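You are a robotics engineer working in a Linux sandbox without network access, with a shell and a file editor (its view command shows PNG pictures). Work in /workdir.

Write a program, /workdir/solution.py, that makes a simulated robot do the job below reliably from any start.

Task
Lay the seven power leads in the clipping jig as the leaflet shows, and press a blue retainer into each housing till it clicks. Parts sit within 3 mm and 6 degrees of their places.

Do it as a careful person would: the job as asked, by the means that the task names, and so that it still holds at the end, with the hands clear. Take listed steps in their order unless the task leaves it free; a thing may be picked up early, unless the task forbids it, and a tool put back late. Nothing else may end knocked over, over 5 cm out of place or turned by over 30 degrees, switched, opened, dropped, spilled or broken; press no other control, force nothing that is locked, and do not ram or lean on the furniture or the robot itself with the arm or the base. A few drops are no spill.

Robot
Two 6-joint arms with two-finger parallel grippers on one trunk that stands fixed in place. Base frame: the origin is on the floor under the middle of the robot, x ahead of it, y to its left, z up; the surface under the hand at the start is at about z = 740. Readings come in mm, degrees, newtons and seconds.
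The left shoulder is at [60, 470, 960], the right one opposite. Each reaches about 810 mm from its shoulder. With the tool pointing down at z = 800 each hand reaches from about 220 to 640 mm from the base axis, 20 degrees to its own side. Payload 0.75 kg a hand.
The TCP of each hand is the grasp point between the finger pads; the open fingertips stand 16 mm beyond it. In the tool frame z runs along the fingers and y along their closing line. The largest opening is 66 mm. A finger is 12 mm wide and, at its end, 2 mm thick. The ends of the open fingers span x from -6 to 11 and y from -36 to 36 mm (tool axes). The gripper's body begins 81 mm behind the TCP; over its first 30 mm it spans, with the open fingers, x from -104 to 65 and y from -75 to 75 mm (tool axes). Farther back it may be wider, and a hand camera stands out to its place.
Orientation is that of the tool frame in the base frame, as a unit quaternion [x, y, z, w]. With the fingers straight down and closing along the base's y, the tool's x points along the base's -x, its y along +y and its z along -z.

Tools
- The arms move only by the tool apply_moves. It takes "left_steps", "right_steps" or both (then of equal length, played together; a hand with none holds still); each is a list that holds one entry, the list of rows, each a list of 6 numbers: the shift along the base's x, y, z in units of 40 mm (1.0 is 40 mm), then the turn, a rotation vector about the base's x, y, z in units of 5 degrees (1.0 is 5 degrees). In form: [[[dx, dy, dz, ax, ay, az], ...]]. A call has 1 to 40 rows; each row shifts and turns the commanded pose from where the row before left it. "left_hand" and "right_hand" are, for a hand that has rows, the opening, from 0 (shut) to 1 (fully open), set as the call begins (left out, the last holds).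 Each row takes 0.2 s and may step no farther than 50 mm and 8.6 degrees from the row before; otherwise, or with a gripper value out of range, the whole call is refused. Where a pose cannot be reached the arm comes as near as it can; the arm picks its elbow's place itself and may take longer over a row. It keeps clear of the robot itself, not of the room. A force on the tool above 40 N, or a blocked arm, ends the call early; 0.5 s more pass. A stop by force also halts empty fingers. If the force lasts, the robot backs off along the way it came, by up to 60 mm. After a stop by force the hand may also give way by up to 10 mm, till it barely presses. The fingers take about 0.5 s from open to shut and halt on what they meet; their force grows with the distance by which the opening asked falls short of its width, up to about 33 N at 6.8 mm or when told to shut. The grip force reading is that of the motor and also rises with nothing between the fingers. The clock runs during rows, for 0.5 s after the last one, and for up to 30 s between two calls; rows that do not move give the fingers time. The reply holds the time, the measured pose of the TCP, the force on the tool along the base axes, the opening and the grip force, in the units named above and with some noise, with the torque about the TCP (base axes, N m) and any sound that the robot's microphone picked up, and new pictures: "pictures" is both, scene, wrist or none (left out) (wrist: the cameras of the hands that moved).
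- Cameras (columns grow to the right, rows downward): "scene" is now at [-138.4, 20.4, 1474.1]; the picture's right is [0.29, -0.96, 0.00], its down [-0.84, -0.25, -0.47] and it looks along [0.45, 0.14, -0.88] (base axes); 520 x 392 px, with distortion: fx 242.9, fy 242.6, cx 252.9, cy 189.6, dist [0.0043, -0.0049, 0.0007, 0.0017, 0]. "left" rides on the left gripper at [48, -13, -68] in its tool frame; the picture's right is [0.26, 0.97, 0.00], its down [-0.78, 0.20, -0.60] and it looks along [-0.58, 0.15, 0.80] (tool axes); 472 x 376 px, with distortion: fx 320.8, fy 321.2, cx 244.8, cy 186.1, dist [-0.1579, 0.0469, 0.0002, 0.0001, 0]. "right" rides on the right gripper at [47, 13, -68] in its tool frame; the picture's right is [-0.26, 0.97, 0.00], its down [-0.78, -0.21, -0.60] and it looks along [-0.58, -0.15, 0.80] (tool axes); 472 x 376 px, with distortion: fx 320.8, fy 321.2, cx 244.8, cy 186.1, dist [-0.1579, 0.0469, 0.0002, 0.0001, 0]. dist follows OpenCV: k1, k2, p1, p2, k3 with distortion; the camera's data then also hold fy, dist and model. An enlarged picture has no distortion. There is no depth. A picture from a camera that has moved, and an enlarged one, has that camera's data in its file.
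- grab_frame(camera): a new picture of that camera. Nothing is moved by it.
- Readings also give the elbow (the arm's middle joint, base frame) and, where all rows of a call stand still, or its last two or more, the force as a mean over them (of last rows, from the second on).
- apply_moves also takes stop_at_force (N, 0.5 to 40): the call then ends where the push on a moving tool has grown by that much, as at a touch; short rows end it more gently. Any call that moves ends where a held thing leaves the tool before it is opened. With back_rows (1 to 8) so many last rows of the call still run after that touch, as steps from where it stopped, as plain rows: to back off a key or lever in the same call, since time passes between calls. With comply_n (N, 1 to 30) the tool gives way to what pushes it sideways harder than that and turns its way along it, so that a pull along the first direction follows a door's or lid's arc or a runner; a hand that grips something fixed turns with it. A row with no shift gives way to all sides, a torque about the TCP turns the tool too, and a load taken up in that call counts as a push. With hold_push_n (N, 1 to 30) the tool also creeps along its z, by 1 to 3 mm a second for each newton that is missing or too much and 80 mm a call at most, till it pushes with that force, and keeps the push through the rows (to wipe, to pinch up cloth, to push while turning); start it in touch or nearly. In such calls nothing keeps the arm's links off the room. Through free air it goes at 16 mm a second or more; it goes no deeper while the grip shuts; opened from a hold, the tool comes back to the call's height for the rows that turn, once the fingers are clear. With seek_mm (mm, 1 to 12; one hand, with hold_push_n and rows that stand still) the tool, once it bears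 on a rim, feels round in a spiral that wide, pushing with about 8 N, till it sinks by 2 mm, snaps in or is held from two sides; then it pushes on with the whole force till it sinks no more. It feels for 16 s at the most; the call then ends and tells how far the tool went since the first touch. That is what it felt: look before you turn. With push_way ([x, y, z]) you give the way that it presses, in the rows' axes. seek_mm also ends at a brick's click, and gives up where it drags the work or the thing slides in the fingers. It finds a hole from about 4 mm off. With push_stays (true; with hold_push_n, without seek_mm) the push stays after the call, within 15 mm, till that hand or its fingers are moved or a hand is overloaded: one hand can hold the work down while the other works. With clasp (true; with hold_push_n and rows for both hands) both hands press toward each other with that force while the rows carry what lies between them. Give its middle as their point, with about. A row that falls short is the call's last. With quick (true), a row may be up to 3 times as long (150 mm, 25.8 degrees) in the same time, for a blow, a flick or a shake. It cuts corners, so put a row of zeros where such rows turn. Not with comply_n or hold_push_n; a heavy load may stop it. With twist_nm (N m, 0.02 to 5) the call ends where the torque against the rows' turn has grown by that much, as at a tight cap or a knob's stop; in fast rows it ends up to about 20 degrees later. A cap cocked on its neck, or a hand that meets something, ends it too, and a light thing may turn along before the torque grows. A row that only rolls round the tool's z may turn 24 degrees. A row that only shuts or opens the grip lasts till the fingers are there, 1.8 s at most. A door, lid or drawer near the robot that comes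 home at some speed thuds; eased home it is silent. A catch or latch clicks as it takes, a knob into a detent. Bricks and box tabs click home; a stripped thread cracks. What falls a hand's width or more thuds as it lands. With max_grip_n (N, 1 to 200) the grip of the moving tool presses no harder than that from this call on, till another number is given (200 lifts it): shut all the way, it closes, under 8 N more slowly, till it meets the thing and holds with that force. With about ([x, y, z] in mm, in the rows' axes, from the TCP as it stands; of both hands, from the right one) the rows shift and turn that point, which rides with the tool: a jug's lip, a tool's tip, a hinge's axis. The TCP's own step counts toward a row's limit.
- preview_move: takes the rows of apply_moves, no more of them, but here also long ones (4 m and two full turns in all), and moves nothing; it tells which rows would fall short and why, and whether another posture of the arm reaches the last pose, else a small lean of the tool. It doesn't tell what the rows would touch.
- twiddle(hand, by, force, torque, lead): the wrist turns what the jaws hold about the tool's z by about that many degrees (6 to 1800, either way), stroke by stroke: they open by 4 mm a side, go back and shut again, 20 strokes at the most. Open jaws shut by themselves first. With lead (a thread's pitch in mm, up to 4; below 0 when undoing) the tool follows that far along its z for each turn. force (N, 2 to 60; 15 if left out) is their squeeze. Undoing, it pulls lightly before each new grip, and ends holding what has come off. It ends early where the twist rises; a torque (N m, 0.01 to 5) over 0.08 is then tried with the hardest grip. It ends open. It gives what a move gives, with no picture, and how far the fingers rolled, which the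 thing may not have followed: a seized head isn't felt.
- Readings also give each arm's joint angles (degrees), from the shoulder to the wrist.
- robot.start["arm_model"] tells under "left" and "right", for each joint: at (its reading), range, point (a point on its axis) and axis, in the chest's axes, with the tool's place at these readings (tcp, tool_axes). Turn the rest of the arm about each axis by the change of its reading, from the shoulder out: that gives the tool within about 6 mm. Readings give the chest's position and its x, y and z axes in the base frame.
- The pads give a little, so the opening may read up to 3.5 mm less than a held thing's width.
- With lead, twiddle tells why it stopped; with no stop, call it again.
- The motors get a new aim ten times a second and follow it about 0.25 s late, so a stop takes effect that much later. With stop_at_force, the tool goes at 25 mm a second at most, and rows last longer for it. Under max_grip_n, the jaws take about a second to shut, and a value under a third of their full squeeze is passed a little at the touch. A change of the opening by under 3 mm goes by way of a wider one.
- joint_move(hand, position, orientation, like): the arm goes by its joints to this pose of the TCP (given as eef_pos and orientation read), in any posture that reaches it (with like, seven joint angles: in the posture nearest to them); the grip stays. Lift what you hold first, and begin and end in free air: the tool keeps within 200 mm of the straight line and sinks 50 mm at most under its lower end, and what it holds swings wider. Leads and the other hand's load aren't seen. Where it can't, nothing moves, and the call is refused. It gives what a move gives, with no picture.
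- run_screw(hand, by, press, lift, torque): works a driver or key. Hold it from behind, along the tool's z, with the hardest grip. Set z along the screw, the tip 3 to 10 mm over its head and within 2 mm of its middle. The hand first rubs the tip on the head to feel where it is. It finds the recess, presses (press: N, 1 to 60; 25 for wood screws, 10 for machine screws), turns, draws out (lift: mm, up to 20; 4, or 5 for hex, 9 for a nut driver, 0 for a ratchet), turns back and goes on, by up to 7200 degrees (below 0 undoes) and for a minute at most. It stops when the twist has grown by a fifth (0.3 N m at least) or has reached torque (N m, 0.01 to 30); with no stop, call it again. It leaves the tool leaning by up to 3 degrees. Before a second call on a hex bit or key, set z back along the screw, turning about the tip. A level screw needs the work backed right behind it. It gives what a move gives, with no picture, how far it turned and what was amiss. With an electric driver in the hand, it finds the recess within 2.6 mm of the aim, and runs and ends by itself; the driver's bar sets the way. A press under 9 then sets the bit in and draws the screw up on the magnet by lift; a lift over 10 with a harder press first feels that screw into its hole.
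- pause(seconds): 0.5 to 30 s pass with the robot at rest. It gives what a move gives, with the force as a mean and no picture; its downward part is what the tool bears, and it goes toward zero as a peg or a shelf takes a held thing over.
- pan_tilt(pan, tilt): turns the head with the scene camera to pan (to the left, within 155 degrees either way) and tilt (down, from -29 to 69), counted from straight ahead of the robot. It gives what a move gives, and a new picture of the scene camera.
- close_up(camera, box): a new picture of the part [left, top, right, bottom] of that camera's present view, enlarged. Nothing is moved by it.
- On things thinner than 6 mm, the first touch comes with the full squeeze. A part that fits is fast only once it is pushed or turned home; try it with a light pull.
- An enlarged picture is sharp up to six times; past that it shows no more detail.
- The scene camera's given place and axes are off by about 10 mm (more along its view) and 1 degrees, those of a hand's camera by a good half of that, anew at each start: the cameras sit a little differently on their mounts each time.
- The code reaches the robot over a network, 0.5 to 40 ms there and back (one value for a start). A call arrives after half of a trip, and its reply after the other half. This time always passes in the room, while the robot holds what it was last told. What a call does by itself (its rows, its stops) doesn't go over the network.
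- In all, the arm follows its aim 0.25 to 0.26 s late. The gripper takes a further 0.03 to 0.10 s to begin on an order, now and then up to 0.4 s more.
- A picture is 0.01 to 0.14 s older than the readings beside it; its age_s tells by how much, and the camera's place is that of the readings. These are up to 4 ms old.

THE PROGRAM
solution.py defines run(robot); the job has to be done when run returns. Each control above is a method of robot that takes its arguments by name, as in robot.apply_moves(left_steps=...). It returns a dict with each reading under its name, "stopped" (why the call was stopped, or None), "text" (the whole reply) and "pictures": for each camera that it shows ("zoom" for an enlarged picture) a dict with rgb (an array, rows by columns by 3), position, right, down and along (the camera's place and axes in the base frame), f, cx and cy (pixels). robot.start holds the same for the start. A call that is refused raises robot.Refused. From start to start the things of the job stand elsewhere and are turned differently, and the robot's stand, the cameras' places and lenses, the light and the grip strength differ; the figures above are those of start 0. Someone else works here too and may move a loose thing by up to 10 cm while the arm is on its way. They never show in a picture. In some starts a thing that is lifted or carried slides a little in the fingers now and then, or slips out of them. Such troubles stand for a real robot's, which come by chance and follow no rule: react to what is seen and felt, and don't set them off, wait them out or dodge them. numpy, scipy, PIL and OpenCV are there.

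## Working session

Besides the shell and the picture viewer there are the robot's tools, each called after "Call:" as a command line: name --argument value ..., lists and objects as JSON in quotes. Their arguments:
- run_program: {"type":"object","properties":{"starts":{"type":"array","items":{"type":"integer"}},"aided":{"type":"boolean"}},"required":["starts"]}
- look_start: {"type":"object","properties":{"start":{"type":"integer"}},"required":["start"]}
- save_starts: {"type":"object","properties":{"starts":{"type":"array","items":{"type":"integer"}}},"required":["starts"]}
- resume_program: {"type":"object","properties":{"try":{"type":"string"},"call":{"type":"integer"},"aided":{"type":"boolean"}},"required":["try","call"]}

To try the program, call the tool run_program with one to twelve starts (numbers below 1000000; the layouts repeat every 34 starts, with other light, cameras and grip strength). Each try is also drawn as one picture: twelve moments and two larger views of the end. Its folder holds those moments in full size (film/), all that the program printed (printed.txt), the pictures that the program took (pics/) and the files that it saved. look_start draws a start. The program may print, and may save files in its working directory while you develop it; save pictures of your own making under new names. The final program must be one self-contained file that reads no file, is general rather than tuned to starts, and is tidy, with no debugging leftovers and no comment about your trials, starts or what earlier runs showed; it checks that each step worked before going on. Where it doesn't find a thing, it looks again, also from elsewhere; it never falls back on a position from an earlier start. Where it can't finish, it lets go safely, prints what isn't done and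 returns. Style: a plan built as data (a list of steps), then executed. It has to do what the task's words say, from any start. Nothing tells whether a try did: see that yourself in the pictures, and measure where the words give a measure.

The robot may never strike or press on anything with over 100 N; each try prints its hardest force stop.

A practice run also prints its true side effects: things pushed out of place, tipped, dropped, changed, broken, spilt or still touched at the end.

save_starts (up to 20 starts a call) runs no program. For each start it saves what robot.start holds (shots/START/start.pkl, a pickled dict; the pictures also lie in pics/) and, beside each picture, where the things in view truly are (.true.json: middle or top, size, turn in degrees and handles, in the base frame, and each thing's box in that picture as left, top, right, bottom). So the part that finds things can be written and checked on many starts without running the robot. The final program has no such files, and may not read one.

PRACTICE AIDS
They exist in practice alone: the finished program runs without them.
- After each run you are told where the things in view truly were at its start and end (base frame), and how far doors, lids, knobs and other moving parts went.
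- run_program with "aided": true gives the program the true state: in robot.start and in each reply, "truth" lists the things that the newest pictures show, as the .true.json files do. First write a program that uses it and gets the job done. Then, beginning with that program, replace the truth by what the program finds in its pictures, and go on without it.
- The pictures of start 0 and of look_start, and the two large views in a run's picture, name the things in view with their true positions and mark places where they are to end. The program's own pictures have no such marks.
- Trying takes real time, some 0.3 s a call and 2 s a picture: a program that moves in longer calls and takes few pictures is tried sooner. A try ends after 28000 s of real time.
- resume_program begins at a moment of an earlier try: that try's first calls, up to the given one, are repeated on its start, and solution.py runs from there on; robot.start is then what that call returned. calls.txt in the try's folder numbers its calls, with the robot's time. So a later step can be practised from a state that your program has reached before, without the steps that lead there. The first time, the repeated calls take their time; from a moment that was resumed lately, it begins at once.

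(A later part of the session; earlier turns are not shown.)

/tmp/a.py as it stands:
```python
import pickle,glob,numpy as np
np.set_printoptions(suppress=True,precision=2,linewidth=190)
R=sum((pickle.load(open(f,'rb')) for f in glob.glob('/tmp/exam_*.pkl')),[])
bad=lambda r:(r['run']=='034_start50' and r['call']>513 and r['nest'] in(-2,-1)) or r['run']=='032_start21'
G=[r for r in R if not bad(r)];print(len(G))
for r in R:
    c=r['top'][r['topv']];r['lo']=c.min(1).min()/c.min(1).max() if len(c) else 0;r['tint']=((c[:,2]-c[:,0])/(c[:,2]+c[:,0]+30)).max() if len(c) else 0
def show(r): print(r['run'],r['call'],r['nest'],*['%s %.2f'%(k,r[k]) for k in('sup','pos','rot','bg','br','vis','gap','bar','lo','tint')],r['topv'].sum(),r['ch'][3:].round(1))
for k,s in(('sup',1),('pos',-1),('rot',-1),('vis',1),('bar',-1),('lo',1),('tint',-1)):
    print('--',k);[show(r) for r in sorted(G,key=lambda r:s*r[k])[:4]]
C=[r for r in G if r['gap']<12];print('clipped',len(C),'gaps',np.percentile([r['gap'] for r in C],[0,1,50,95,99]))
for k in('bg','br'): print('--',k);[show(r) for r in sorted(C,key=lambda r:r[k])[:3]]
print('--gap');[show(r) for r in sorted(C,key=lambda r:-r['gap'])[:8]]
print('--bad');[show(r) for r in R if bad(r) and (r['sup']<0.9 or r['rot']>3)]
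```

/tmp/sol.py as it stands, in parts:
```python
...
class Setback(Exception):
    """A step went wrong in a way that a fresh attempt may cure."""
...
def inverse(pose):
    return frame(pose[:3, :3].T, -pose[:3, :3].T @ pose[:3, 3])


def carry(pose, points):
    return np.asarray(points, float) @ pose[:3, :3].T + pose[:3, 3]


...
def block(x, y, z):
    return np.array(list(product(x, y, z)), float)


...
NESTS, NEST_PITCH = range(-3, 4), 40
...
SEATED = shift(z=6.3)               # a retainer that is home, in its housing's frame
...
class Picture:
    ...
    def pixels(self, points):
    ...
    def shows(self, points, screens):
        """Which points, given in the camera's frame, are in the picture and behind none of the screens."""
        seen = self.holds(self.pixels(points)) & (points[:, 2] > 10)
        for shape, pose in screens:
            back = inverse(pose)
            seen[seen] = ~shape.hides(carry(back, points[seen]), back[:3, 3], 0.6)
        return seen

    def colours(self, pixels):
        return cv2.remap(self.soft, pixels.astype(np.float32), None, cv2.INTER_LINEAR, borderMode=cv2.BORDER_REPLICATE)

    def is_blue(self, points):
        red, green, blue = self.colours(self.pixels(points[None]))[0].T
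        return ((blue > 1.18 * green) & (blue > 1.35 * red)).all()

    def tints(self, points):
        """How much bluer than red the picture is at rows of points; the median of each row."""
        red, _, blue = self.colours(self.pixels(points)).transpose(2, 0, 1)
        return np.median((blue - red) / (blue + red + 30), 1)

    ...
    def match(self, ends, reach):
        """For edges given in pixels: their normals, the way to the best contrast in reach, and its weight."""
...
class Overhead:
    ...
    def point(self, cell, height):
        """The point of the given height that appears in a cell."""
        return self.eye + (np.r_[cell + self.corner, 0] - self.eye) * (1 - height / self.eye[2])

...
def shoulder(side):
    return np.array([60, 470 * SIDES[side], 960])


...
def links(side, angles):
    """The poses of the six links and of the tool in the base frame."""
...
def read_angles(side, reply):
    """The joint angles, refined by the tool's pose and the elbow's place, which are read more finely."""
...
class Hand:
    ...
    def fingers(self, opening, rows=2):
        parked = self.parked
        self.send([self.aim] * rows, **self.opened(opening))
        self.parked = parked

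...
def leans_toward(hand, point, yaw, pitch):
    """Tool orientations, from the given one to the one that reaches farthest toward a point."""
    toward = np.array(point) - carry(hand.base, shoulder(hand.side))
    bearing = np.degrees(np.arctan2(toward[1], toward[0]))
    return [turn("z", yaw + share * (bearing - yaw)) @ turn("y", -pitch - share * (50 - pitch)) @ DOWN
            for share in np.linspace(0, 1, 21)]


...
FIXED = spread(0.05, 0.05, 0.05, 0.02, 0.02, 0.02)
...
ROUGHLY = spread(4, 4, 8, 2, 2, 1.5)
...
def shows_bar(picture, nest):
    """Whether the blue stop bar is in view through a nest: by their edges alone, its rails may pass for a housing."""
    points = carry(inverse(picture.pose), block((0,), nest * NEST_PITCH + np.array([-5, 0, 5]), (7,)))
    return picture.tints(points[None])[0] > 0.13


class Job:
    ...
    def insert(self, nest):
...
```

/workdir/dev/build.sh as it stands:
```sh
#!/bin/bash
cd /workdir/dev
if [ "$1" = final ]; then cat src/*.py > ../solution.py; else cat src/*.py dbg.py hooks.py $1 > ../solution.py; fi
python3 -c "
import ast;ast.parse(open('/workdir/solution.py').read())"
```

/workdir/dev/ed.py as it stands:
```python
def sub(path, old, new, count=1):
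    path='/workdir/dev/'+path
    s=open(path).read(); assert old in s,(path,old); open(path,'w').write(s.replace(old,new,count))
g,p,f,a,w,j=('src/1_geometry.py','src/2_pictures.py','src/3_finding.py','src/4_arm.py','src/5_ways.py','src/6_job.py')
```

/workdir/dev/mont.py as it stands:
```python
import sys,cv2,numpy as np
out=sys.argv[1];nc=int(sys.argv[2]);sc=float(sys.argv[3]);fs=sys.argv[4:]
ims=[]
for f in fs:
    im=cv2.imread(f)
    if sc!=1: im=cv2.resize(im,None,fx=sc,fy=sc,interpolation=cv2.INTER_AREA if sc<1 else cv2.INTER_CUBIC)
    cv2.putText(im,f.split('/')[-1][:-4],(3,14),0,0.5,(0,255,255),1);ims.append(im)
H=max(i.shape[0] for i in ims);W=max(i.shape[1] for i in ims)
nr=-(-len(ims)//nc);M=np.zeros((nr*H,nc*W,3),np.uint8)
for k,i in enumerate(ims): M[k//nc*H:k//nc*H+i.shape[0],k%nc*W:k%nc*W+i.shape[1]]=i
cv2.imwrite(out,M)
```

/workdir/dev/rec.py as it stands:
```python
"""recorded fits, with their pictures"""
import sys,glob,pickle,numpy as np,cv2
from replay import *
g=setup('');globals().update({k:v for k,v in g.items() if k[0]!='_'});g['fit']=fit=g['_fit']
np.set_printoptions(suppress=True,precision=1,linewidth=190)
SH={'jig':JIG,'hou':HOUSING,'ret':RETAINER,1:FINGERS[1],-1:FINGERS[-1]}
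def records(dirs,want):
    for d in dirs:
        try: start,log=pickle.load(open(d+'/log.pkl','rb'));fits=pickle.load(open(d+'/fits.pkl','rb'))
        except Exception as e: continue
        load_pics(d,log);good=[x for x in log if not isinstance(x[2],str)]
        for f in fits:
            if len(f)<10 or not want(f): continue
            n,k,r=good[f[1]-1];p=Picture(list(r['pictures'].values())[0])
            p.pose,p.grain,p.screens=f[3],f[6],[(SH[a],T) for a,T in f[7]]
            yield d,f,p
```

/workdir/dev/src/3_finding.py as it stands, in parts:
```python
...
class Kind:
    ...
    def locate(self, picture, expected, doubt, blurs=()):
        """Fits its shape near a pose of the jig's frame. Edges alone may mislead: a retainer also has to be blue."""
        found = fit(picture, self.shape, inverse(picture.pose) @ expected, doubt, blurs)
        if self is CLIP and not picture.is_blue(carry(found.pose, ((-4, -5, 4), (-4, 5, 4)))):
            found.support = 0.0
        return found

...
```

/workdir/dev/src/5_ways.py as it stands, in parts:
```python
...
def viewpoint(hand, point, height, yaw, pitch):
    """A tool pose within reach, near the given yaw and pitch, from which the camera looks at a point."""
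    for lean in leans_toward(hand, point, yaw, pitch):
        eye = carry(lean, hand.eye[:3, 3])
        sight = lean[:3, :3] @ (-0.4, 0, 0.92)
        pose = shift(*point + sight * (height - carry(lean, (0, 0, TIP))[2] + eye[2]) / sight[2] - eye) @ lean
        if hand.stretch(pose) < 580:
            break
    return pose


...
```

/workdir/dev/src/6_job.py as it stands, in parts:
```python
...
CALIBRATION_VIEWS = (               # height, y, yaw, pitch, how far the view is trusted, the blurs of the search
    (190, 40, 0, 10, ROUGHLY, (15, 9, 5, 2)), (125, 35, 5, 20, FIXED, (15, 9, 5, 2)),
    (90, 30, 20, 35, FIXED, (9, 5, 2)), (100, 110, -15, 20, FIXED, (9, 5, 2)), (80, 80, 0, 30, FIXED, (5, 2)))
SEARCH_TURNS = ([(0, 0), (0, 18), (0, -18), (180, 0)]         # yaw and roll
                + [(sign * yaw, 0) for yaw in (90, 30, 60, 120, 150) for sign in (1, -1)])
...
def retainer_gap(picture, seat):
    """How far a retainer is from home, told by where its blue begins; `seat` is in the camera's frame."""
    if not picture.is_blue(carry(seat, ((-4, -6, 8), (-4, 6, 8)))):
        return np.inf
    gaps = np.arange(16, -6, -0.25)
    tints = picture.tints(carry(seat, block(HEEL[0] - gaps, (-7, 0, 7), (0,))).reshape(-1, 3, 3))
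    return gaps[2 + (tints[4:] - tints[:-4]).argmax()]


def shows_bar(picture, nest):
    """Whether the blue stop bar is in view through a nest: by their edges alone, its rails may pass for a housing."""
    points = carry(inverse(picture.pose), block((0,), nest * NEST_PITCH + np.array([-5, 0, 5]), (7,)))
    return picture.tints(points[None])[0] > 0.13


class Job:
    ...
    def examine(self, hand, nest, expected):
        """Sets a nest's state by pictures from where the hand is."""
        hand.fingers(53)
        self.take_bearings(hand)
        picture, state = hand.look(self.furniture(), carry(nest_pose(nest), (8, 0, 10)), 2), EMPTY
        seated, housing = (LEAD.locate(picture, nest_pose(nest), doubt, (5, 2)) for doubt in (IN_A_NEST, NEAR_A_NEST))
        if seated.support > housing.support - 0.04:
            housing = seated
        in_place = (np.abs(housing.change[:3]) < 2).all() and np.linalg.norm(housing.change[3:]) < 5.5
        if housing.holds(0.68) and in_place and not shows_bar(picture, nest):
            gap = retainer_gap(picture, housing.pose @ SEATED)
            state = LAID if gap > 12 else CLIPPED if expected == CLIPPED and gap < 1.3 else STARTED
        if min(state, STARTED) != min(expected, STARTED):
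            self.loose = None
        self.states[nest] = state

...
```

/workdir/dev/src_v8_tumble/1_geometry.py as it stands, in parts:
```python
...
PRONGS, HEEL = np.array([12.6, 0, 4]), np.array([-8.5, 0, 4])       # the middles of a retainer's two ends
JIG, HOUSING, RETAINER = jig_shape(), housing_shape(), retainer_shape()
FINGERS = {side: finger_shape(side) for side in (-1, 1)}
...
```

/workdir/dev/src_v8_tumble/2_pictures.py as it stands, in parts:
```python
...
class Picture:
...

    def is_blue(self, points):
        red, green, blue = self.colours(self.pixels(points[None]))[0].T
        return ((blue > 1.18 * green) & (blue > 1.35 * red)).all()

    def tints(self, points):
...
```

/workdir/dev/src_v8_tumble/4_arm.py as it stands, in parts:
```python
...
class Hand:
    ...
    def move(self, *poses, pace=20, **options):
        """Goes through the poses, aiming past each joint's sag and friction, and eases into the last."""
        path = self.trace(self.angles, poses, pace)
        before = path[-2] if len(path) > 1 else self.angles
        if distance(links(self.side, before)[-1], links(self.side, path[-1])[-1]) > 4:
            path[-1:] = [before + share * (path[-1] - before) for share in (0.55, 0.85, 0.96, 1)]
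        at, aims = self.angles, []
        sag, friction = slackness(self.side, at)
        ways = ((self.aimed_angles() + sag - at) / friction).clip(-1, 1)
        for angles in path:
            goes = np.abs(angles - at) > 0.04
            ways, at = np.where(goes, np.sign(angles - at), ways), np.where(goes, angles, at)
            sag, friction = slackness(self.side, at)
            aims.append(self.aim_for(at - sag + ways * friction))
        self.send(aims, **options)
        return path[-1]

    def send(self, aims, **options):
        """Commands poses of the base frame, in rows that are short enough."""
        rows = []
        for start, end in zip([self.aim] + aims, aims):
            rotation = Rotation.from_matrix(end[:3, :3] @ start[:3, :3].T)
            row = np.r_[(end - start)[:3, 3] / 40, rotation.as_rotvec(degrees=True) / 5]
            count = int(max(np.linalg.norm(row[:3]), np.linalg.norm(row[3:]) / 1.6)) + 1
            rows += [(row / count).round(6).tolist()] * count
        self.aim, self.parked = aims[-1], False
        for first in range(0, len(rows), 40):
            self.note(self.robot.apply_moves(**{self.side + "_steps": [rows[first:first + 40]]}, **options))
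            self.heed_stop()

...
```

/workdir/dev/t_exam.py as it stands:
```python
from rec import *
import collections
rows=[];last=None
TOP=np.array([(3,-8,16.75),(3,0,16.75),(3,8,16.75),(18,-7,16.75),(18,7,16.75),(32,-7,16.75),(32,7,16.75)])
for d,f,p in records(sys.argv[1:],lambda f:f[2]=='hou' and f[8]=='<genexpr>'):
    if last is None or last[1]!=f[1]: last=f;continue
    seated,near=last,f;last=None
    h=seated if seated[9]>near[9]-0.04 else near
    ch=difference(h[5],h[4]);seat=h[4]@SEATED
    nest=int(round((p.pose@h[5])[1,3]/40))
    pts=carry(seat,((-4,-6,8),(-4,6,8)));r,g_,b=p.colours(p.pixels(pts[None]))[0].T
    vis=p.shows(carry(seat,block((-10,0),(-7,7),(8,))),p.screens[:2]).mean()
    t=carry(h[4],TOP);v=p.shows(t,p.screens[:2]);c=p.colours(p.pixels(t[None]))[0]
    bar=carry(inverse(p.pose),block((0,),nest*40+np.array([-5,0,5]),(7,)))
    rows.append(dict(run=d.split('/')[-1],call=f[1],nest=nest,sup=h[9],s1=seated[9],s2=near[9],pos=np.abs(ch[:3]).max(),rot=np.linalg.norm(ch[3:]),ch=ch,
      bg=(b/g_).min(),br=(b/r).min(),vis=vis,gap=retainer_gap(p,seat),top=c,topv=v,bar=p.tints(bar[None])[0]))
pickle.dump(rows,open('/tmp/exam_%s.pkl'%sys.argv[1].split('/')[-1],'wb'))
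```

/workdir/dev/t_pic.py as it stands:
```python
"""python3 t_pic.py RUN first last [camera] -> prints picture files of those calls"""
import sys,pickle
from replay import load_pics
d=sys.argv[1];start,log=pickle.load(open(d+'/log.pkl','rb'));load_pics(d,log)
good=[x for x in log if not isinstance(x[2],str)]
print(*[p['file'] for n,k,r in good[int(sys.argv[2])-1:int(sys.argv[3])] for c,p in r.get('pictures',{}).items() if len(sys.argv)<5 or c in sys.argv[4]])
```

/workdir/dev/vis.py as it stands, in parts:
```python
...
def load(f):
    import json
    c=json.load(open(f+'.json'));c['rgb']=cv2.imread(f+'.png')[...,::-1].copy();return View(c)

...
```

```bash
cd /workdir/dev; cat > e1.py <<'EOF'
from ed import *
sub(w,'''    """A tool pose within reach, near the given yaw and pitch, from which the camera looks at a point."""
    for lean in leans_toward(hand, point, yaw, pitch):
        eye = carry(lean, hand.eye[:3, 3])
''','''    """A tool pose within reach, near the given yaw and pitch, from which a point is seen between the fingers."""
    for lean in leans_toward(hand, point, yaw, pitch):
        eye = carry(lean, hand.eye[:3, 3] * (1, 0, 1))
''')
sub(j,'''    (190, 40, 0, 10, ROUGHLY, (15, 9, 5, 2)), (125, 35, 5, 20, FIXED, (15, 9, 5, 2)),
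    (90, 30, 20, 35, FIXED, (9, 5, 2)), (100, 110, -15, 20, FIXED, (9, 5, 2)), (80, 80, 0, 30, FIXED, (5, 2)))
''','''    (190, 50, 0, 10, ROUGHLY, (15, 9, 5, 2)), (125, 50, 5, 20, FIXED, (15, 9, 5, 2)),
    (90, 45, 20, 35, FIXED, (9, 5, 2)), (100, 120, -15, 20, FIXED, (9, 5, 2)), (80, 90, 0, 30, FIXED, (5, 2)))
''')
sub(j,'''    if not picture.is_blue(carry(seat, ((-4, -6, 8), (-4, 6, 8)))):
        return np.inf
''','''    top = carry(seat, ((-4, -6, 8), (-4, 6, 8)))
    if not picture.shows(top, picture.screens[:2]).all():
        raise Setback("a finger hides the retainer's place")
    if not picture.is_blue(top):
        return np.inf
''')
sub(j,'''def shows_bar(picture, nest):
    """Whether the blue stop bar is in view through a nest: by their edges alone, its rails may pass for a housing."""
    points = carry(inverse(picture.pose), block((0,), nest * NEST_PITCH + np.array([-5, 0, 5]), (7,)))
    return picture.tints(points[None])[0] > 0.13
''','''def is_pale(picture, housing):
    """Whether no blue shows where a housing was fitted: by their edges alone, a nest's rails may pass for one."""
    points = np.vstack([block((3, 18, 32), (-7, 7), (16.75,)), (36, 0, 7)])
    return picture.tints(carry(housing, points)[:, None]).max() < 0.18
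''')
sub(j,'not shows_bar(picture, nest)','is_pale(picture, housing.pose)')
EOF
python3 e1.py; sed -i "s/bar=p.tints(bar\[None\])\[0\]/bar=p.tints(carry(h[4],np.vstack([block((3, 18, 32), (-7, 7), (16.75,)), (36, 0, 7)]))[:,None]).max()/; s/gap=retainer_gap(p,seat)/gap=retainer_gap(p,seat) if p.shows(pts,p.screens[:2]).all() else 99/" t_exam.py; (python3 t_exam.py ../runs/030_* ../runs/032_* &  python3 t_exam.py ../runs/034_* ; wait); python3 /tmp/a.py | sed -n '/-- bar/,/-- lo/p;/--bad/,$p' | cut -c1-130
cd ../runs/034_start58;  n=$(grep -n '^lay: something' printed.txt | head -1 | cut -d: -f1); sed -n "$((n-16)),$((n+5))p" printed.txt | cut -c1-200;  n=$(grep -n '^clip: the retainer is not' printed.txt | head -1 | cut -d: -f1); echo; sed -n "$((n-36)),$((n+1))p" printed.txt | cut -c1-200 | grep -v 'sup 0.[0-4]'
```

```text
-- bar
030_start102 290 -3 sup 0.92 pos 0.46 rot 2.35 bg 0.93 br 0.96 vis 1.00 gap inf bar 0.04 lo 0.84 tint 0.03 7 [ 0.   0.  -2.4]
030_start102 344 -3 sup 0.98 pos 0.60 rot 2.16 bg 1.66 br 2.81 vis 1.00 gap 0.00 bar 0.04 lo 0.65 tint 0.04 7 [ 0.1 -2.  -0.8]
030_start102 597 -1 sup 0.99 pos 0.22 rot 0.15 bg 1.73 br 3.43 vis 1.00 gap 0.50 bar 0.04 lo 0.69 tint 0.04 7 [ 0.  -0.1  0. ]
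030_start102 140 0 sup 0.86 pos 0.45 rot 0.26 bg 0.92 br 0.94 vis 1.00 gap inf bar 0.03 lo 0.93 tint 0.03 7 [ 0.  -0.1  0.2]
-- lo
--bad
034_start50 531 -2 sup 0.81 pos 0.43 rot 0.14 bg 0.87 br 0.80 vis 0.50 gap 99.00 bar -0.06 lo 0.64 tint -0.06 4 [-0.  -0.1  0.1]
034_start50 639 -2 sup 0.97 pos 0.18 rot 5.01 bg 1.59 br 2.80 vis 1.00 gap 0.00 bar -0.03 lo 0.64 tint -0.03 7 [ 0.1 -4.8  1.5]
034_start50 667 -2 sup 0.92 pos 0.53 rot 5.18 bg 1.54 br 2.53 vis 1.00 gap 0.00 bar -0.05 lo 0.71 tint -0.05 7 [ 0.3 -5.2  0.2]
034_start50 690 -1 sup 0.97 pos 0.36 rot 4.74 bg 1.59 br 2.89 vis 1.00 gap 0.25 bar -0.03 lo 0.68 tint -0.03 7 [-0.  -4.7 -0. ]
034_start50 697 -2 sup 1.00 pos 0.37 rot 5.13 bg 0.91 br 0.83 vis 0.50 gap 99.00 bar -0.06 lo 0.60 tint -0.06 4 [-0.1 -5.1 -0. ]
034_start50 715 -2 sup 0.88 pos 0.58 rot 5.27 bg 0.99 br 0.96 vis 0.75 gap 99.00 bar -0.06 lo 0.62 tint -0.06 5 [-0.8 -5.2 -0.1]
034_start50 820 -2 sup 0.70 pos 0.63 rot 1.33 bg 1.58 br 2.37 vis 0.75 gap 99.00 bar 0.37 lo 0.23 tint 0.37 5 [ 0.  -0.   1.3]
034_start50 846 -2 sup 0.55 pos 0.43 rot 0.57 bg 1.16 br 1.38 vis 1.00 gap inf bar 0.40 lo 0.13 tint 0.42 7 [ 0.   0.  -0.6]
034_start50 869 -1 sup 0.97 pos 0.40 rot 4.73 bg 1.62 br 2.97 vis 1.00 gap 0.00 bar -0.03 lo 0.68 tint -0.03 7 [-0.1 -4.7 -0.1]
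034_start50 876 -2 sup 0.76 pos 0.93 rot 8.95 bg 0.85 br 0.78 vis 0.50 gap 99.00 bar 0.35 lo 0.27 tint 0.36 4 [-5.1  7.   2.1]
034_start50 894 -2 sup 0.72 pos 1.47 rot 8.00 bg 0.93 br 0.89 vis 1.00 gap inf bar 0.37 lo 0.13 tint 0.38 7 [ 7.2  3.4 -0.5]
034_start50 920 -2 sup 0.73 pos 0.88 rot 3.27 bg 0.74 br 0.67 vis 0.75 gap 99.00 bar 0.37 lo 0.22 tint 0.38 4 [-0.1  0.   3.3]
034_start50 1083 -1 sup 0.95 pos 0.40 rot 4.72 bg 1.60 br 2.97 vis 1.00 gap 0.00 bar -0.03 lo 0.69 tint -0.03 7 [ 0.  -4.7 -0. ]
034_start50 1090 -2 sup 0.69 pos 1.99 rot 6.45 bg 0.92 br 0.97 vis 1.00 gap inf bar 0.38 lo 0.14 tint 0.38 7 [ 5.2  3.7 -0.7]
032_start21 671 -1 sup 0.76 pos 0.03 rot 0.24 bg 1.04 br 1.16 vis 1.00 gap inf bar 0.31 lo 0.43 tint 0.31 7 [0.  0.  0.2]
032_start21 735 -1 sup 0.80 pos 1.27 rot 2.97 bg 1.10 br 1.22 vis 1.00 gap inf bar 0.35 lo 0.19 tint 0.35 7 [-1.1  0.8 -2.7]
032_start21 863 -1 sup 0.69 pos 0.57 rot 1.14 bg 1.12 br 1.26 vis 1.00 gap inf bar 0.56 lo 0.12 tint 0.57 7 [ 0.   0.  -1.1]
 231.8    sight lead 0.92(-84,-123,2)
 231.8    fit#81 call 198 hou sup 0.95/115 d [-0.77  0.6   0.11  0.08 -1.33 -1.09] chi 0.3
 231.8    fit#82 call 198 hou sup 0.95/115 d [ 0.23 -1.93  0.12  0.13 -1.33 -0.08] chi 0.6
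 231.8    fit#83 call 199 hou sup 0.98/115 d [ 0.34  0.04 -0.08 -0.02  0.07  0.08] chi 0.2
 231.8    fit#84 call 199 hou sup 0.98/115 d [-0.23 -0.02  0.24  0.01 -0.83 -0.  ] chi 1.7
 231.8    measured [ -84.61 -121.98    0.28    0.02   -0.83    0.99]
 231.8    spotted [ -84.61 -121.98    0.28    0.02   -0.83    0.99] True
 234.4   mv l tip [ -83.1 -124.2   29.7] err [ 1.4 -2.3  3.8] b [-0.4  0.7 -1.6] F [-6.  8.  2.] w 31.9
 234.4    fit#85 call 201 hou sup 0.95/129 d [ 0.09  0.03 -0.17  0.46 -0.4   0.02] chi 0.2
 234.4    fit#86 call 201 hou sup 0.95/129 d [-0.21 -0.03  0.23  0.37 -0.8   0.01] chi 1.8
 234.4    measured [ -84.73 -121.99    0.35    0.38   -0.79    1.03]
 236.6   mv l tip [ -77.4 -121.5   14.5] err [0.6 0.4 1.5] b [ 0.4 -0.6  0. ] F [-5.  6.  2.] w 31.9
 237.3   mv l tip [ -79.6 -120.5    8.7] err [-1.7  1.4 -3.8] b [ 0.7 -0.3  0.8] F [ 2. -3.  2.] w 31.9
 238.2   mv l tip [ -76.5 -123.    16.3] err [ 1.5 -1.   3.8] b [-0.2  0.5 -0.8] F [-0.  0. -5.] w 31.9
 239.3   mv l tip [ -79.8 -120.     5.6] err [-1.9  2.  -6.9] b [ 0.6 -0.1  0.8] F [-3.  4.  1.] w 31.9
 240.2   mv l tip [ -75.6 -126.    22. ] err [ 2.4 -4.   9.5] b [-0.4  1.  -0.8] F [-3.  4. -3.] w 31.9
lay: something is in the left hand's way
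 240.2 recover call 206
 240.2 lay -1 call 206
 240.2 survey call 206
 241.9   mv l tip [ -74.7 -127.4   82. ] err [ 0.9 -1.5  2. ] b [-0.4  1.  -0.8] F [ 5. -6. -4.] w 31.9
 244.4    sight lead 0.99(-36,119,0) 0.98(-35,41,0) 0.98(-36,-1,0) 0.98(-35,81,-2) 0.97(-75,-291,-2) 0.96(-85,-123,2) 0.95(30,-323,28)

 376.6    fit#132 call 322 hou sup 0.95/93 d [ 0.14  0.1  -0.02  0.19 -0.16  0.11] chi 0.3
 378.0   mv l tip [ -77.4 -120.4   39.7] err [-0.6 -0.3 -1.8] b [ 0.4  0.5 -0.1] F [  8. -11.  -5.] w 21.0 held [ -85.7 -120.3   26.2    0.     0.2    0. ]
 379.8   mv l tip [ -37.6 -119.8   34.8] err [0.3 0.3 1.2] b [ 0.   0.3 -1.1] F [-8. 10.  3.] w 21.0 held [ -45.8 -119.6   21.2    0.3   -0.1   -0.1]
 379.8    fit#133 call 325 jig sup 0.85/217 d [ 0.06  0.09  0.24  0.08 -0.04 -0.05] chi 0.4
 379.8    fit#134 call 326 hou sup 0.93/93 d [-0.    0.1   0.    0.15  0.12  0.02] chi 0.3
 381.8   mv l tip [ -31.8 -121.4   26.9] err [ 0.2 -1.4  1.3] b [ 0.2  0.4 -0.5] F [-2.  2.  2.] w 21.0 held [ -40.  -121.3   13.3    0.1   -0.1   -0.1]
 382.8   mv l tip [ -30.2 -119.5   22.3] err [-1.2  0.6 -0.3] b [ 0.3 -0.3  0.3] F [-8. 10.  4.] w 21.0 held [ -38.4 -119.4    8.7    0.2    0.     0.1]
 383.5   mv l tip [ -28.8 -120.7   23. ] err [ 0.2 -0.6  0.4] b [-0.3  0.   0.1] F [-9. 10.  3.] w 21.0 held [ -37.  -120.5    9.4    0.2   -0.1   -0.2]
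 384.8   mv l tip [ -28.1 -120.1   13.9] err [ 0.6 -0.1  1.8] b [-0.2 -0.3  0.3] F [-7.  9.  5.] w 21.0 held [ -36.3 -120.     0.3    0.2   -0.1   -0. ]
 388.8   mv l tip [ -56.6 -119.1   40.9] err [ 0.6  1.1 -0.9] b [-0.2 -0.3  0.3] F [  8. -11.  -6.] w 36.1
 389.9    fit#135 call 335 jig sup 0.84/318 d [-0.1  -0.01  0.19  0.02 -0.01 -0.03] chi 0.7
 389.9    fit#136 call 336 hou sup 0.92/115 d [ 0.28  0.02  0.   -0.01 -0.08  0.09] chi 0.7
 389.9    fit#137 call 336 hou sup 0.92/115 d [ 0.61  0.02 -0.18 -0.09 -0.42  0.05] chi 0.4
 389.9 examined -3 1 
 389.9 lay 3 call 336
 389.9 lay 2 call 336
 389.9 lay 1 call 336
 389.9 lay 0 call 336
 389.9 lay -1 call 336
 389.9 lay -2 call 336
 389.9 lay -3 call 336
 389.9 clip -3 call 336
 389.9 insert -3 call 336
 389.9 approach left retainer [-196.    1.    2.    0.    0.    6.] cost 4.0 grasp [  0. -40.   0.] skew 0 end [ -36. -120.    6.    0.    0.    0.]  stretch 397 574 call 336
 394.3   mv l tip [ -55.8 -120.6   84.1] err [ 1.6 -2.6  4.1] b [ 0.1  0.3 -0.2] F [ 4. -6. -5.] w 52.9
 397.6   mv l tip [-232.2   -1.4   40.2] err [-0.3  1.7 -0.6] b [0. 0. 0.] F [-1. -0.  3.] w 52.9
 397.6    sight retainer 0.87(-208,36,17) 0.84(-199,-1,6)
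 397.6    fit#138 call 340 ret sup 0.95/75 d [ 2.23  0.48 -0.84 -0.08 -6.    0.42] chi 0.9
 397.6    fit#139 call 340 ret sup 0.95/75 d [-1.04 -0.85 -0.83 -0.04 -6.17  0.43] chi 1.1
 397.6    fit#140 call 341 ret sup 1.00/72 d [ 0.27  0.23 -0.42 -0.06  1.71  0.55] chi 0.6
 397.6    fit#141 call 341 ret sup 0.99/72 d [-0.71 -0.    0.01 -0.1  -0.02 -0.06] chi 0.4
 397.6    measured [-197.57   -0.16    0.79   -0.09   -0.03    6.91]
 397.6    spotted [-197.57   -0.16    0.79   -0.09   -0.03    6.91] True
 400.1   mv l tip [-213.9   -3.1   16.8] err [ 0.2 -1.   0.2] b [-0.1  0.9 -0.3] F [-3.  3.  2.] w 30.0
 400.1    fit#142 call 343 ret sup 0.99/75 d [-0.21  0.19  0.25  0.32  1.26  0.18] chi 0.4
 400.1    fit#143 call 343 ret sup 0.99/75 d [ 0.21  0.01 -0.06  0.17  0.81 -0.07] chi 1.7
clip: the retainer is not where it was seen
 400.1 recover call 343
```

```bash
cd /workdir/dev; R=../runs/034_start58; python3 mont.py /tmp/m.png 3 0.9 $(python3 t_pic.py $R 340 343); grep -n 'approach' $R/printed.txt | awk -F: '$2+0<235' | tail -1 | cut -c1-220; cat > /tmp/b.py <<'EOF'
import sys;sys.path.insert(0,'/workdir/dev')
from rec import *
np.set_printoptions(precision=2)
start,log=pickle.load(open('/workdir/runs/034_start58/log.pkl','rb'))
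good=[x for x in log if not isinstance(x[2],str)]
for n,k,r in good[198:207]:
    q=read_angles('left',r);P=links('left',q)
    print(n,len(k.get('left_steps',[[]])[0]),r['clock'],q,'stretch %.1f'%np.linalg.norm(P[3][:3,3]-shoulder('left')),np.round(np.sum(k['left_steps'][0],0)*[40,40,40,5,5,5],2) if 'left_steps' in k else '',r['left_eef_pos'])
EOF
python3 /tmp/b.py
```

```text
202: 224.5 approach left lead [ -85. -120.    0.    0.    0.    1.] cost 0.2 grasp [  0. -25.   0.] skew 0 end [-36. -40.   0.   0.   0.   0.]  stretch 583 559 call 193Traceback (most recent call last):
  File "/tmp/b.py", line 7, in <module>
    q=read_angles('left',r);P=links('left',q)
  File "/tmp/sol.py", line 628, in read_angles
    told, tool = np.delete(reply[side + "_joint angles"], 2) * reading_signs(side), stated_pose(side, reply)
                           ~~~~~^^^^^^^^^^^^^^^^^^^^^^^^
KeyError: 'left_joint angles'
```

View /tmp/m.png

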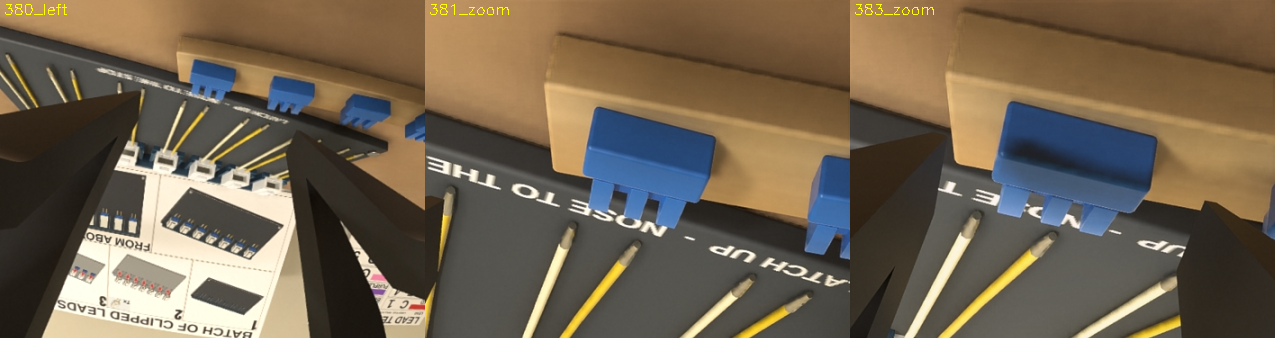

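```bash
cd /workdir/dev; cat > t_blue2.py <<'EOF'
from rec import *
import collections
def share(p,pts):
    r,g_,b=p.colours(p.pixels(pts[None]))[0].T
    return ((b>1.18*g_)&(b>1.35*r)).mean()
A=block((-7,-4,-1),(-6,0,6),(4,));B=block((-7,-4,-1),(-6,0,6),(7,))
out=collections.defaultdict(collections.Counter)
for d,f,p in records(sys.argv[1:],lambda f:(f[2]=='hou' and f[8]=='<genexpr>' and f[9]>0.8) or (f[2]=='ret' and f[8] in('measure','spot') and f[9]>0.7)):
    T=f[4]@SEATED if f[2]=='hou' else f[4]
    old=p.is_blue(carry(T,((-4,-6,8),(-4,6,8)) if f[2]=='hou' else ((-4,-5,4),(-4,5,4))))
    a,b=share(p,carry(T,A)),share(p,carry(T,B))
    out[f[2],bool(old)][round(a*9),round(b*9)]+=1
    if (b>0.5)!=old: print(d[-12:],f[1],f[2],f[8],round(f[9],2),old,round(a*9),round(b*9))
for k,v in sorted(out.items()): print(k,sorted(v.items()))
EOF
(python3 t_blue2.py ../runs/030_* ../runs/032_* ../runs/033_* > /tmp/o1 &  python3 t_blue2.py ../runs/034_* >/tmp/o2; wait); cat /tmp/o1 /tmp/o2; sed -i 's/for n,k,r in good\[198:207\]:/for n,k,r in good[198:207]:\n    if n!="apply_moves": continue/' /tmp/b.py; python3 /tmp/b.py
```

```text
('hou', False) [((0, 0), 371), ((2, 0), 1), ((2, 2), 5)]
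('hou', True) [((9, 9), 659)]
('ret', True) [((6, 9), 2), ((7, 9), 6), ((8, 9), 2), ((9, 9), 756)]
/034_start50 513 hou <genexpr> 1.0 False 7 6
/034_start50 513 hou <genexpr> 1.0 False 7 6
/034_start50 531 hou <genexpr> 0.81 False 7 6
/034_start50 531 hou <genexpr> 0.82 False 7 6
/034_start50 577 ret spot 0.85 True 8 0
/034_start50 697 hou <genexpr> 1.0 False 7 6
/034_start50 715 hou <genexpr> 0.88 False 9 7
/034_start58 343 ret measure 0.99 False 8 9
/034_start58 343 ret measure 0.99 False 8 9
('hou', False) [((0, 0), 165), ((7, 6), 5), ((9, 7), 1)]
('hou', True) [((9, 9), 372)]
('ret', False) [((8, 9), 2)]
('ret', True) [((6, 6), 1), ((7, 9), 4), ((8, 0), 1), ((8, 9), 6), ((9, 6), 2), ((9, 9), 517)]
apply_moves 6 234.4 [-50.92  60.62  45.24  23.47  57.77 -60.19] stretch 579.6 [ 15.29  -5.83 -19.74  -0.65  -1.39  -0.04] [515.6, 16.1, 794.7]
apply_moves 7 236.6 [-50.35  63.56  42.16  23.2   58.54 -59.32] stretch 584.1 [  5.11   2.05 -14.82   0.62   0.3    0.02] [521.4, 18.5, 779.4]
apply_moves 1 237.3 [-50.43  63.74  42.89  23.26  58.03 -59.65] stretch 583.1 [-4.15 -0.1  -6.53  0.44  0.28 -0.2 ] [519.2, 19.5, 773.7]
apply_moves 2 238.2 [-50.45  63.56  41.97  23.55  58.4  -59.22] stretch 584.4 [ 6.42 -7.05 29.01 -1.8  -1.65 -0.13] [522.2, 17.1, 781.2]
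apply_moves 2 239.3 [-50.44  63.76  43.51  23.54  57.35 -59.73] stretch 582.2 [ -6.57   6.78 -29.23   1.68   1.8    0.21] [518.9, 20.1, 770.6]
apply_moves 2 240.2 [-50.47  63.55  40.84  23.04  59.06 -58.72] stretch 585.9 [ 6.52 -7.55 29.46 -1.83 -1.67 -0.14] [523.0, 14.4, 787.1]
apply_moves 6 241.9 [-50.46  59.41  37.44  21.53  65.77 -55.3 ] stretch 590.3 [ 0.52 -0.6  68.22 -0.43 -0.51 -0.29] [523.9, 13.1, 847.3]
```

```bash
cd /workdir/dev; cat > e1.py <<'EOF'
from ed import *
sub(g,'''JIG, HOUSING, RETAINER = jig''','''RETAINER_TOP = block((-7, -4, -1), (-6, 0, 6), (7,))
JIG, HOUSING, RETAINER = jig''')
sub(p,'''        return ((blue > 1.18 * green) & (blue > 1.35 * red)).all()
''','''        return np.mean((blue > 1.18 * green) & (blue > 1.35 * red)) > 0.5
''')
sub(p,'''    def is_blue(self, points):
''','''    def is_blue(self, points):
        """Whether most of the points are; shade or glare may spoil the colour of some."""
''')
sub(f,'carry(found.pose, ((-4, -5, 4), (-4, 5, 4)))','carry(found.pose, RETAINER_TOP)')
sub(j,'''    top = carry(seat, ((-4, -6, 8), (-4, 6, 8)))
    if not picture.shows(top, picture.screens[:2]).all():
''','''    top = carry(seat, RETAINER_TOP)
    if picture.shows(top, picture.screens[:2]).mean() < 0.75:
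''')
EOF
python3 e1.py; cat > t_short.py <<'EOF'
"""statistics of the errors of short corrective moves"""
import sys,re,numpy as np,glob
np.set_printoptions(suppress=True,precision=2)
for pre in sys.argv[1:]:
    S=[];A=[]
    for d in glob.glob('/workdir/runs/%s_*'%pre):
        last=None
        for l in open(d+'/printed.txt'):
            m=re.match(r'\s*([\d.]+)\s+mv (.) tip \[(.*?)\] err \[(.*?)\].* w ([\d.]+)',l)
            if not m: last=None;continue
            tip,err=(np.array(m[i].split(),float) for i in(3,4));goal=tip-err
            if last is not None and np.abs(goal-last[0]).max()<0.65 and last[2]==m[2]: S.append(np.r_[last[1],err])
            elif goal[2]<25: A.append(err)
            last=goal,err,m[2]
    S=np.array(S);A=np.array(A);n=len(glob.glob('/workdir/runs/%s_*'%pre))
    print(pre,'corrections/run %.1f'%(len(S)/n),'rms before',np.sqrt((S[:,:3]**2).mean(0)),'after',np.sqrt((S[:,3:]**2).mean(0)),'max',np.abs(S[:,3:]).max(0),'>2.5:',(np.abs(S[:,3:]).max(1)>2.5).sum(),'| low moves rms',np.sqrt((A**2).mean(0)))
EOF
python3 t_short.py 029 030 034
```

```text
029 corrections/run 11.7 rms before [1.   1.18 1.44] after [0.75 0.87 1.21] max [2.2 2.9 3.2] >2.5: 11 | low moves rms [0.78 0.88 1.41]
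030 corrections/run 16.8 rms before [0.99 1.14 1.44] after [0.86 0.99 1.39] max [3.7 4.5 8.7] >2.5: 15 | low moves rms [0.76 0.87 1.49]
034 corrections/run 12.6 rms before [1.17 1.13 1.72] after [0.95 1.06 1.78] max [3.8 4.3 9.5] >2.5: 18 | low moves rms [1.5  1.17 1.35]
```

```bash
cd /workdir/dev; cat > e1.py <<'EOF'
from ed import *
sub(a,'''        self.send(aims, **options)
        return path[-1]

    def send(self, aims, **options):
        """Commands poses of the base frame, in rows that are short enough."""
''','''        self.send(aims, stride=min(2 * pace, 40), **options)        # a sudden jump of the aim makes the arm overshoot
        return path[-1]

    def send(self, aims, stride=40, **options):
        """Commands poses of the base frame, in rows that are no longer than the stride."""
''')
sub(a,'np.linalg.norm(row[:3]), np.linalg.norm(row[3:]) / 1.6','np.linalg.norm(row[:3]) * 40 / stride, np.linalg.norm(row[3:]) / 1.6')
EOF
python3 e1.py; ./build.sh; awk 'length>120' src/*.py
```

```text
(no output)
```

Call:
run_program --starts '[50,58,112,114,88,89,90,91,92,93,94,53]'

```text
start 50: the program ran to its end; ended at 562 s after 518 calls; force stops 0; side effects: none; picture: runs/035_start50/film.png
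truly, at the start (base frame, mm): power lead middle [446.0, 210.0, 750.0], turned -117.0 degrees; power lead middle [530.0, 258.0, 750.0], turned -115.0 degrees; power lead middle [458.0, 354.0, 750.0], turned -95.0 degrees; power lead middle [538.0, -120.0, 750.0], turned -69.0 degrees; power lead middle [555.0, -198.0, 750.0], turned -91.0 degrees; power lead middle [593.0, -249.0, 750.0], turned -62.0 degrees; power lead middle [406.0, -255.0, 750.0], turned -84.0 degrees; power lead retainer middle [321.0, 171.0, 754.0], turned -88.0 degrees; power lead retainer middle [320.0, 132.0, 754.0], turned -93.0 degrees; power lead retainer middle [318.0, 91.0, 754.0], turned -89.0 degrees; power lead retainer middle [317.0, 52.0, 754.0], turned -92.0 degrees; power lead retainer middle [315.0, 11.0, 754.0], turned -89.0 degrees; power lead retainer middle [314.0, -29.0, 754.0], turned -90.0 degrees; power lead retainer middle [313.0, -67.0, 754.0], turned -98.0 degrees; retainer rest middle [316.0, 52.0, 745.0], turned -92.0 degrees; leaflet middle [702.0, 94.0, 873.0], turned -87.0 degrees
truly, at the end (base frame, mm): power lead middle [477.0, 85.0, 758.0], turned -90.0 degrees; power lead middle [477.0, 125.0, 758.0], turned -90.0 degrees; power lead middle [477.0, 165.0, 758.0], turned -90.0 degrees; power lead middle [476.0, 5.0, 758.0], turned -91.0 degrees; power lead middle [476.0, -35.0, 758.0], turned -87.0 degrees; power lead middle [477.0, -75.0, 758.0], turned -90.0 degrees; power lead middle [477.0, 45.0, 758.0], turned -90.0 degrees; power lead retainer middle [472.0, 165.0, 758.0], turned -90.0 degrees; power lead retainer middle [472.0, 125.0, 759.0], turned -90.0 degrees; power lead retainer middle [472.0, 85.0, 759.0], turned -90.0 degrees; power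 lead retainer middle [472.0, 45.0, 758.0], turned -90.0 degrees; power lead retainer middle [472.0, 5.0, 759.0], turned -91.0 degrees; power lead retainer middle [471.0, -35.0, 758.0], turned -87.0 degrees; power lead retainer middle [472.0, -75.0, 758.0], turned -90.0 degrees; orange lead small plug middle [351.0, 493.0, 746.0], turned -90.0 degrees; orange test lead middle [298.0, 511.0, 743.0]
===============================================================================================================================================================================================================================================================================================================================================================================================================================================================================================================================================================================================================================================================================================================================================================================================================================================================================================================================================================================================================================================================================================================================================================================================================================================================================================================================================================================================================================================================================================================================================================================================================================================================================================================================================================================================================================================================================================================================================================================================================================================================================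=========================================================================================================================================================================================================================================================================================================================================================================================================================================================================
 561.8 END [3, 3, 3, 3, 3, 3, 3] calls 518

start 58: the program ran to its end; ended at 738 s after 675 calls; force stops 0; side effects: none; picture: runs/035_start58/film.png
truly, at the start (base frame, mm): power lead middle [603.0, 333.0, 750.0], turned -101.0 degrees; power lead middle [591.0, 382.0, 750.0], turned -87.0 degrees; power lead middle [548.0, 449.0, 750.0], turned -78.0 degrees; power lead middle [534.0, -37.0, 750.0], turned -75.0 degrees; power lead middle [501.0, -93.0, 750.0], turned -92.0 degrees; power lead middle [642.0, -174.0, 750.0], turned -63.0 degrees; power lead middle [538.0, -146.0, 750.0], turned -93.0 degrees; power lead retainer middle [357.0, 377.0, 754.0], turned -74.0 degrees; power lead retainer middle [366.0, 339.0, 754.0], turned -78.0 degrees; power lead retainer middle [375.0, 299.0, 754.0], turned -74.0 degrees; power lead retainer middle [384.0, 261.0, 754.0], turned -77.0 degrees; power lead retainer middle [392.0, 221.0, 754.0], turned -74.0 degrees; power lead retainer middle [401.0, 183.0, 754.0], turned -75.0 degrees; power lead retainer middle [410.0, 145.0, 754.0], turned -83.0 degrees; retainer rest middle [383.0, 261.0, 745.0], turned -77.0 degrees; pink lead small plug middle [451.0, 514.0, 746.0], turned -90.0 degrees
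truly, at the end (base frame, mm): power lead middle [577.0, 185.0, 758.0], turned -90.0 degrees; power lead middle [577.0, 225.0, 758.0], turned -90.0 degrees; power lead middle [577.0, 265.0, 758.0], turned -90.0 degrees; power lead middle [577.0, 145.0, 758.0], turned -90.0 degrees; power lead middle [577.0, 105.0, 758.0], turned -90.0 degrees; power lead middle [576.0, 25.0, 759.0], turned -90.0 degrees; power lead middle [577.0, 65.0, 758.0], turned -90.0 degrees; power lead retainer middle [572.0, 185.0, 758.0], turned -90.0 degrees; power lead retainer middle [572.0, 145.0, 759.0], turned -90.0 degrees; power lead retainer middle [572.0, 105.0, 759.0], turned -90.0 degrees; power lead retainer middle [572.0, 65.0, 758.0], turned -90.0 degrees; power lead retainer middle [571.0, 25.0, 759.0], turned -90.0 degrees; pink test lead middle [398.0, 532.0, 743.0]; pink lead small plug middle [451.0, 514.0, 746.0], turned -90.0 degrees; orange test lead middle [398.0, 611.0, 743.0]; orange lead small plug middle [451.0, 593.0, 746.0], turned -90.0 degrees
================================================================================================================================================================================================================================================================================================================================================================================================================================================================================================================================================================================================================================================================================================================================================================================================================================================================================================================================================================================================================================================================================================================================================================================================================================================================================================================================================================================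========================================================================================================================================================================================================================================================================================================================================================================================================================================================================================================================================================================================================================================================================================================================================================================================================================================================================================================================================================================================================================================================================================================================================================================
 737.8 END [3, 3, 3, 3, 3, 3, 3] calls 675

start 112: the program ran to its end; ended at 600 s after 540 calls; force stops 0; side effects: none; picture: runs/035_start112/film.png
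truly, at the start (base frame, mm): power lead middle [531.0, 235.0, 750.0], turned -81.0 degrees; power lead middle [630.0, 282.0, 750.0], turned -77.0 degrees; power lead middle [536.0, 349.0, 750.0], turned -100.0 degrees; power lead middle [606.0, -141.0, 750.0], turned -73.0 degrees; power lead middle [480.0, -210.0, 750.0], turned -65.0 degrees; power lead middle [634.0, -214.0, 750.0], turned -81.0 degrees; power lead middle [551.0, -276.0, 750.0], turned -89.0 degrees; power lead retainer middle [367.0, 208.0, 754.0], turned -85.0 degrees; power lead retainer middle [368.0, 169.0, 754.0], turned -89.0 degrees; power lead retainer middle [370.0, 128.0, 754.0], turned -85.0 degrees; power lead retainer middle [371.0, 89.0, 754.0], turned -88.0 degrees; power lead retainer middle [372.0, 49.0, 754.0], turned -85.0 degrees; power lead retainer middle [374.0, 9.0, 754.0], turned -86.0 degrees; power lead retainer middle [375.0, -30.0, 754.0], turned -94.0 degrees; retainer rest middle [370.0, 89.0, 745.0], turned -88.0 degrees; pink test lead middle [398.0, 432.0, 743.0]
truly, at the end (base frame, mm): power lead middle [577.0, 85.0, 758.0], turned -90.0 degrees; power lead middle [577.0, 125.0, 758.0], turned -90.0 degrees; power lead middle [577.0, 165.0, 758.0], turned -90.0 degrees; power lead middle [577.0, 45.0, 758.0], turned -90.0 degrees; power lead middle [577.0, 5.0, 758.0], turned -91.0 degrees; power lead middle [576.0, -75.0, 758.0], turned -90.0 degrees; power lead middle [577.0, -35.0, 758.0], turned -90.0 degrees; power lead retainer middle [572.0, 125.0, 758.0], turned -90.0 degrees; power lead retainer middle [572.0, 85.0, 759.0], turned -90.0 degrees; power lead retainer middle [572.0, 45.0, 759.0], turned -90.0 degrees; power lead retainer middle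 [572.0, 5.0, 759.0], turned -91.0 degrees; power lead retainer middle [572.0, -35.0, 758.0], turned -90.0 degrees; power lead retainer middle [571.0, -75.0, 759.0], turned -90.0 degrees; orange test lead middle [398.0, 511.0, 743.0]; pink test lead middle [398.0, 432.0, 743.0]; orange lead small plug middle [451.0, 493.0, 746.0], turned -90.0 degrees
==============================================================================================================================================================================================================================================================================================================================================================================================================================================================================================================================================================================================================================================================================================================================================================================================================================================================================================================================================================================================================================================================================================================================================================================================================================================================================================================================================================================================================================================================================================================================================================================================================================================================================================================================================================================================================================================================================================================================================================================================================================================================================================================================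==========================================================================================================================================================================================================================================================================================================================================================================================================================
 599.6 END [3, 3, 3, 3, 3, 3, 3] calls 540

start 114: the program ran to its end; ended at 648 s after 599 calls; force stops 0; side effects: none; picture: runs/035_start114/film.png
truly, at the start (base frame, mm): power lead middle [516.0, 185.0, 750.0], turned -101.0 degrees; power lead middle [510.0, 239.0, 750.0], turned -102.0 degrees; power lead middle [585.0, 296.0, 750.0], turned -117.0 degrees; power lead middle [619.0, -201.0, 750.0], turned -104.0 degrees; power lead middle [521.0, -218.0, 750.0], turned -78.0 degrees; power lead middle [479.0, -286.0, 750.0], turned -95.0 degrees; power lead middle [407.0, -331.0, 750.0], turned -89.0 degrees; power lead retainer middle [290.0, 223.0, 754.0], turned -80.0 degrees; power lead retainer middle [294.0, 184.0, 754.0], turned -85.0 degrees; power lead retainer middle [298.0, 144.0, 754.0], turned -81.0 degrees; power lead retainer middle [302.0, 104.0, 754.0], turned -84.0 degrees; power lead retainer middle [307.0, 64.0, 754.0], turned -81.0 degrees; power lead retainer middle [311.0, 24.0, 754.0], turned -82.0 degrees; power lead retainer middle [315.0, -14.0, 754.0], turned -90.0 degrees; retainer rest middle [302.0, 104.0, 745.0], turned -84.0 degrees; pink lead small plug middle [401.0, 364.0, 746.0], turned -90.0 degrees
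truly, at the end (base frame, mm): power lead middle [527.0, 35.0, 758.0], turned -90.0 degrees; power lead middle [527.0, 75.0, 758.0], turned -89.0 degrees; power lead middle [527.0, 115.0, 758.0], turned -90.0 degrees; power lead middle [526.0, -45.0, 758.0], turned -88.0 degrees; power lead middle [527.0, -85.0, 758.0], turned -90.0 degrees; power lead middle [526.0, -125.0, 758.0], turned -90.0 degrees; power lead middle [526.0, -5.0, 759.0], turned -89.0 degrees; power lead retainer middle [522.0, 115.0, 758.0], turned -90.0 degrees; power lead retainer middle [522.0, 75.0, 758.0], turned -89.0 degrees; power lead retainer middle [522.0, 35.0, 759.0], turned -90.0 degrees; power lead retainer middle [521.0, -5.0, 759.0], turned -89.0 degrees; power lead retainer middle [521.0, -45.0, 758.0], turned -88.0 degrees; power lead retainer middle [522.0, -85.0, 758.0], turned -90.0 degrees; power lead retainer middle [522.0, -125.0, 758.0], turned -90.0 degrees; orange test lead middle [348.0, 461.0, 743.0]; green test lead middle [348.0, 540.0, 743.0]
===================================================================================================================================================================================================================================================================================================================================================================================================================================================================================================================================================================================================================================================================================================================================================================================================================================================================================================================================================================================================================================================================================================================================================================================================================================================================================================================================================================================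=====================================================================================================================================================================================================================================================================================================================================================================================================================================================================================================================================================================================================================================================================================================================================================================================================================================================================================================================================================================================================================================================================================================================================================================
 647.5 END [3, 3, 3, 3, 3, 3, 3] calls 599

start 88: the program ran to its end; ended at 643 s after 579 calls; force stops 0; side effects: none; picture: runs/035_start88/film.png
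truly, at the start (base frame, mm): power lead middle [493.0, 325.0, 750.0], turned -91.0 degrees; power lead middle [634.0, 333.0, 750.0], turned -95.0 degrees; power lead middle [532.0, 433.0, 750.0], turned -56.0 degrees; power lead middle [573.0, -30.0, 750.0], turned -85.0 degrees; power lead middle [499.0, -79.0, 750.0], turned -104.0 degrees; power lead middle [586.0, -105.0, 750.0], turned -79.0 degrees; power lead middle [610.0, -171.0, 750.0], turned -91.0 degrees; power lead retainer middle [368.0, 221.0, 754.0], turned -84.0 degrees; power lead retainer middle [370.0, 182.0, 754.0], turned -89.0 degrees; power lead retainer middle [371.0, 142.0, 754.0], turned -85.0 degrees; power lead retainer middle [373.0, 102.0, 754.0], turned -88.0 degrees; power lead retainer middle [374.0, 62.0, 754.0], turned -85.0 degrees; power lead retainer middle [376.0, 22.0, 754.0], turned -86.0 degrees; power lead retainer middle [378.0, -17.0, 754.0], turned -94.0 degrees; retainer rest middle [372.0, 102.0, 745.0], turned -88.0 degrees
truly, at the end (base frame, mm): power lead middle [577.0, 185.0, 758.0], turned -90.0 degrees; power lead middle [577.0, 225.0, 758.0], turned -90.0 degrees; power lead middle [577.0, 265.0, 758.0], turned -90.0 degrees; power lead middle [577.0, 145.0, 758.0], turned -90.0 degrees; power lead middle [577.0, 105.0, 758.0], turned -90.0 degrees; power lead middle [576.0, 65.0, 759.0], turned -90.0 degrees; power lead middle [576.0, 25.0, 759.0], turned -90.0 degrees; power lead retainer middle [572.0, 145.0, 759.0], turned -90.0 degrees; power lead retainer middle [572.0, 105.0, 759.0], turned -90.0 degrees; power lead retainer middle [571.0, 65.0, 759.0], turned -90.0 degrees; power lead retainer middle [571.0, 25.0, 759.0], turned -90.0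 degrees; pink test lead middle [398.0, 532.0, 743.0]; pink lead small plug middle [451.0, 514.0, 746.0], turned -90.0 degrees; orange test lead middle [398.0, 611.0, 743.0]; orange lead small plug middle [451.0, 593.0, 746.0], turned -90.0 degrees; pink lead large plug middle [500.0, 544.0, 747.0], turned -90.0 degrees
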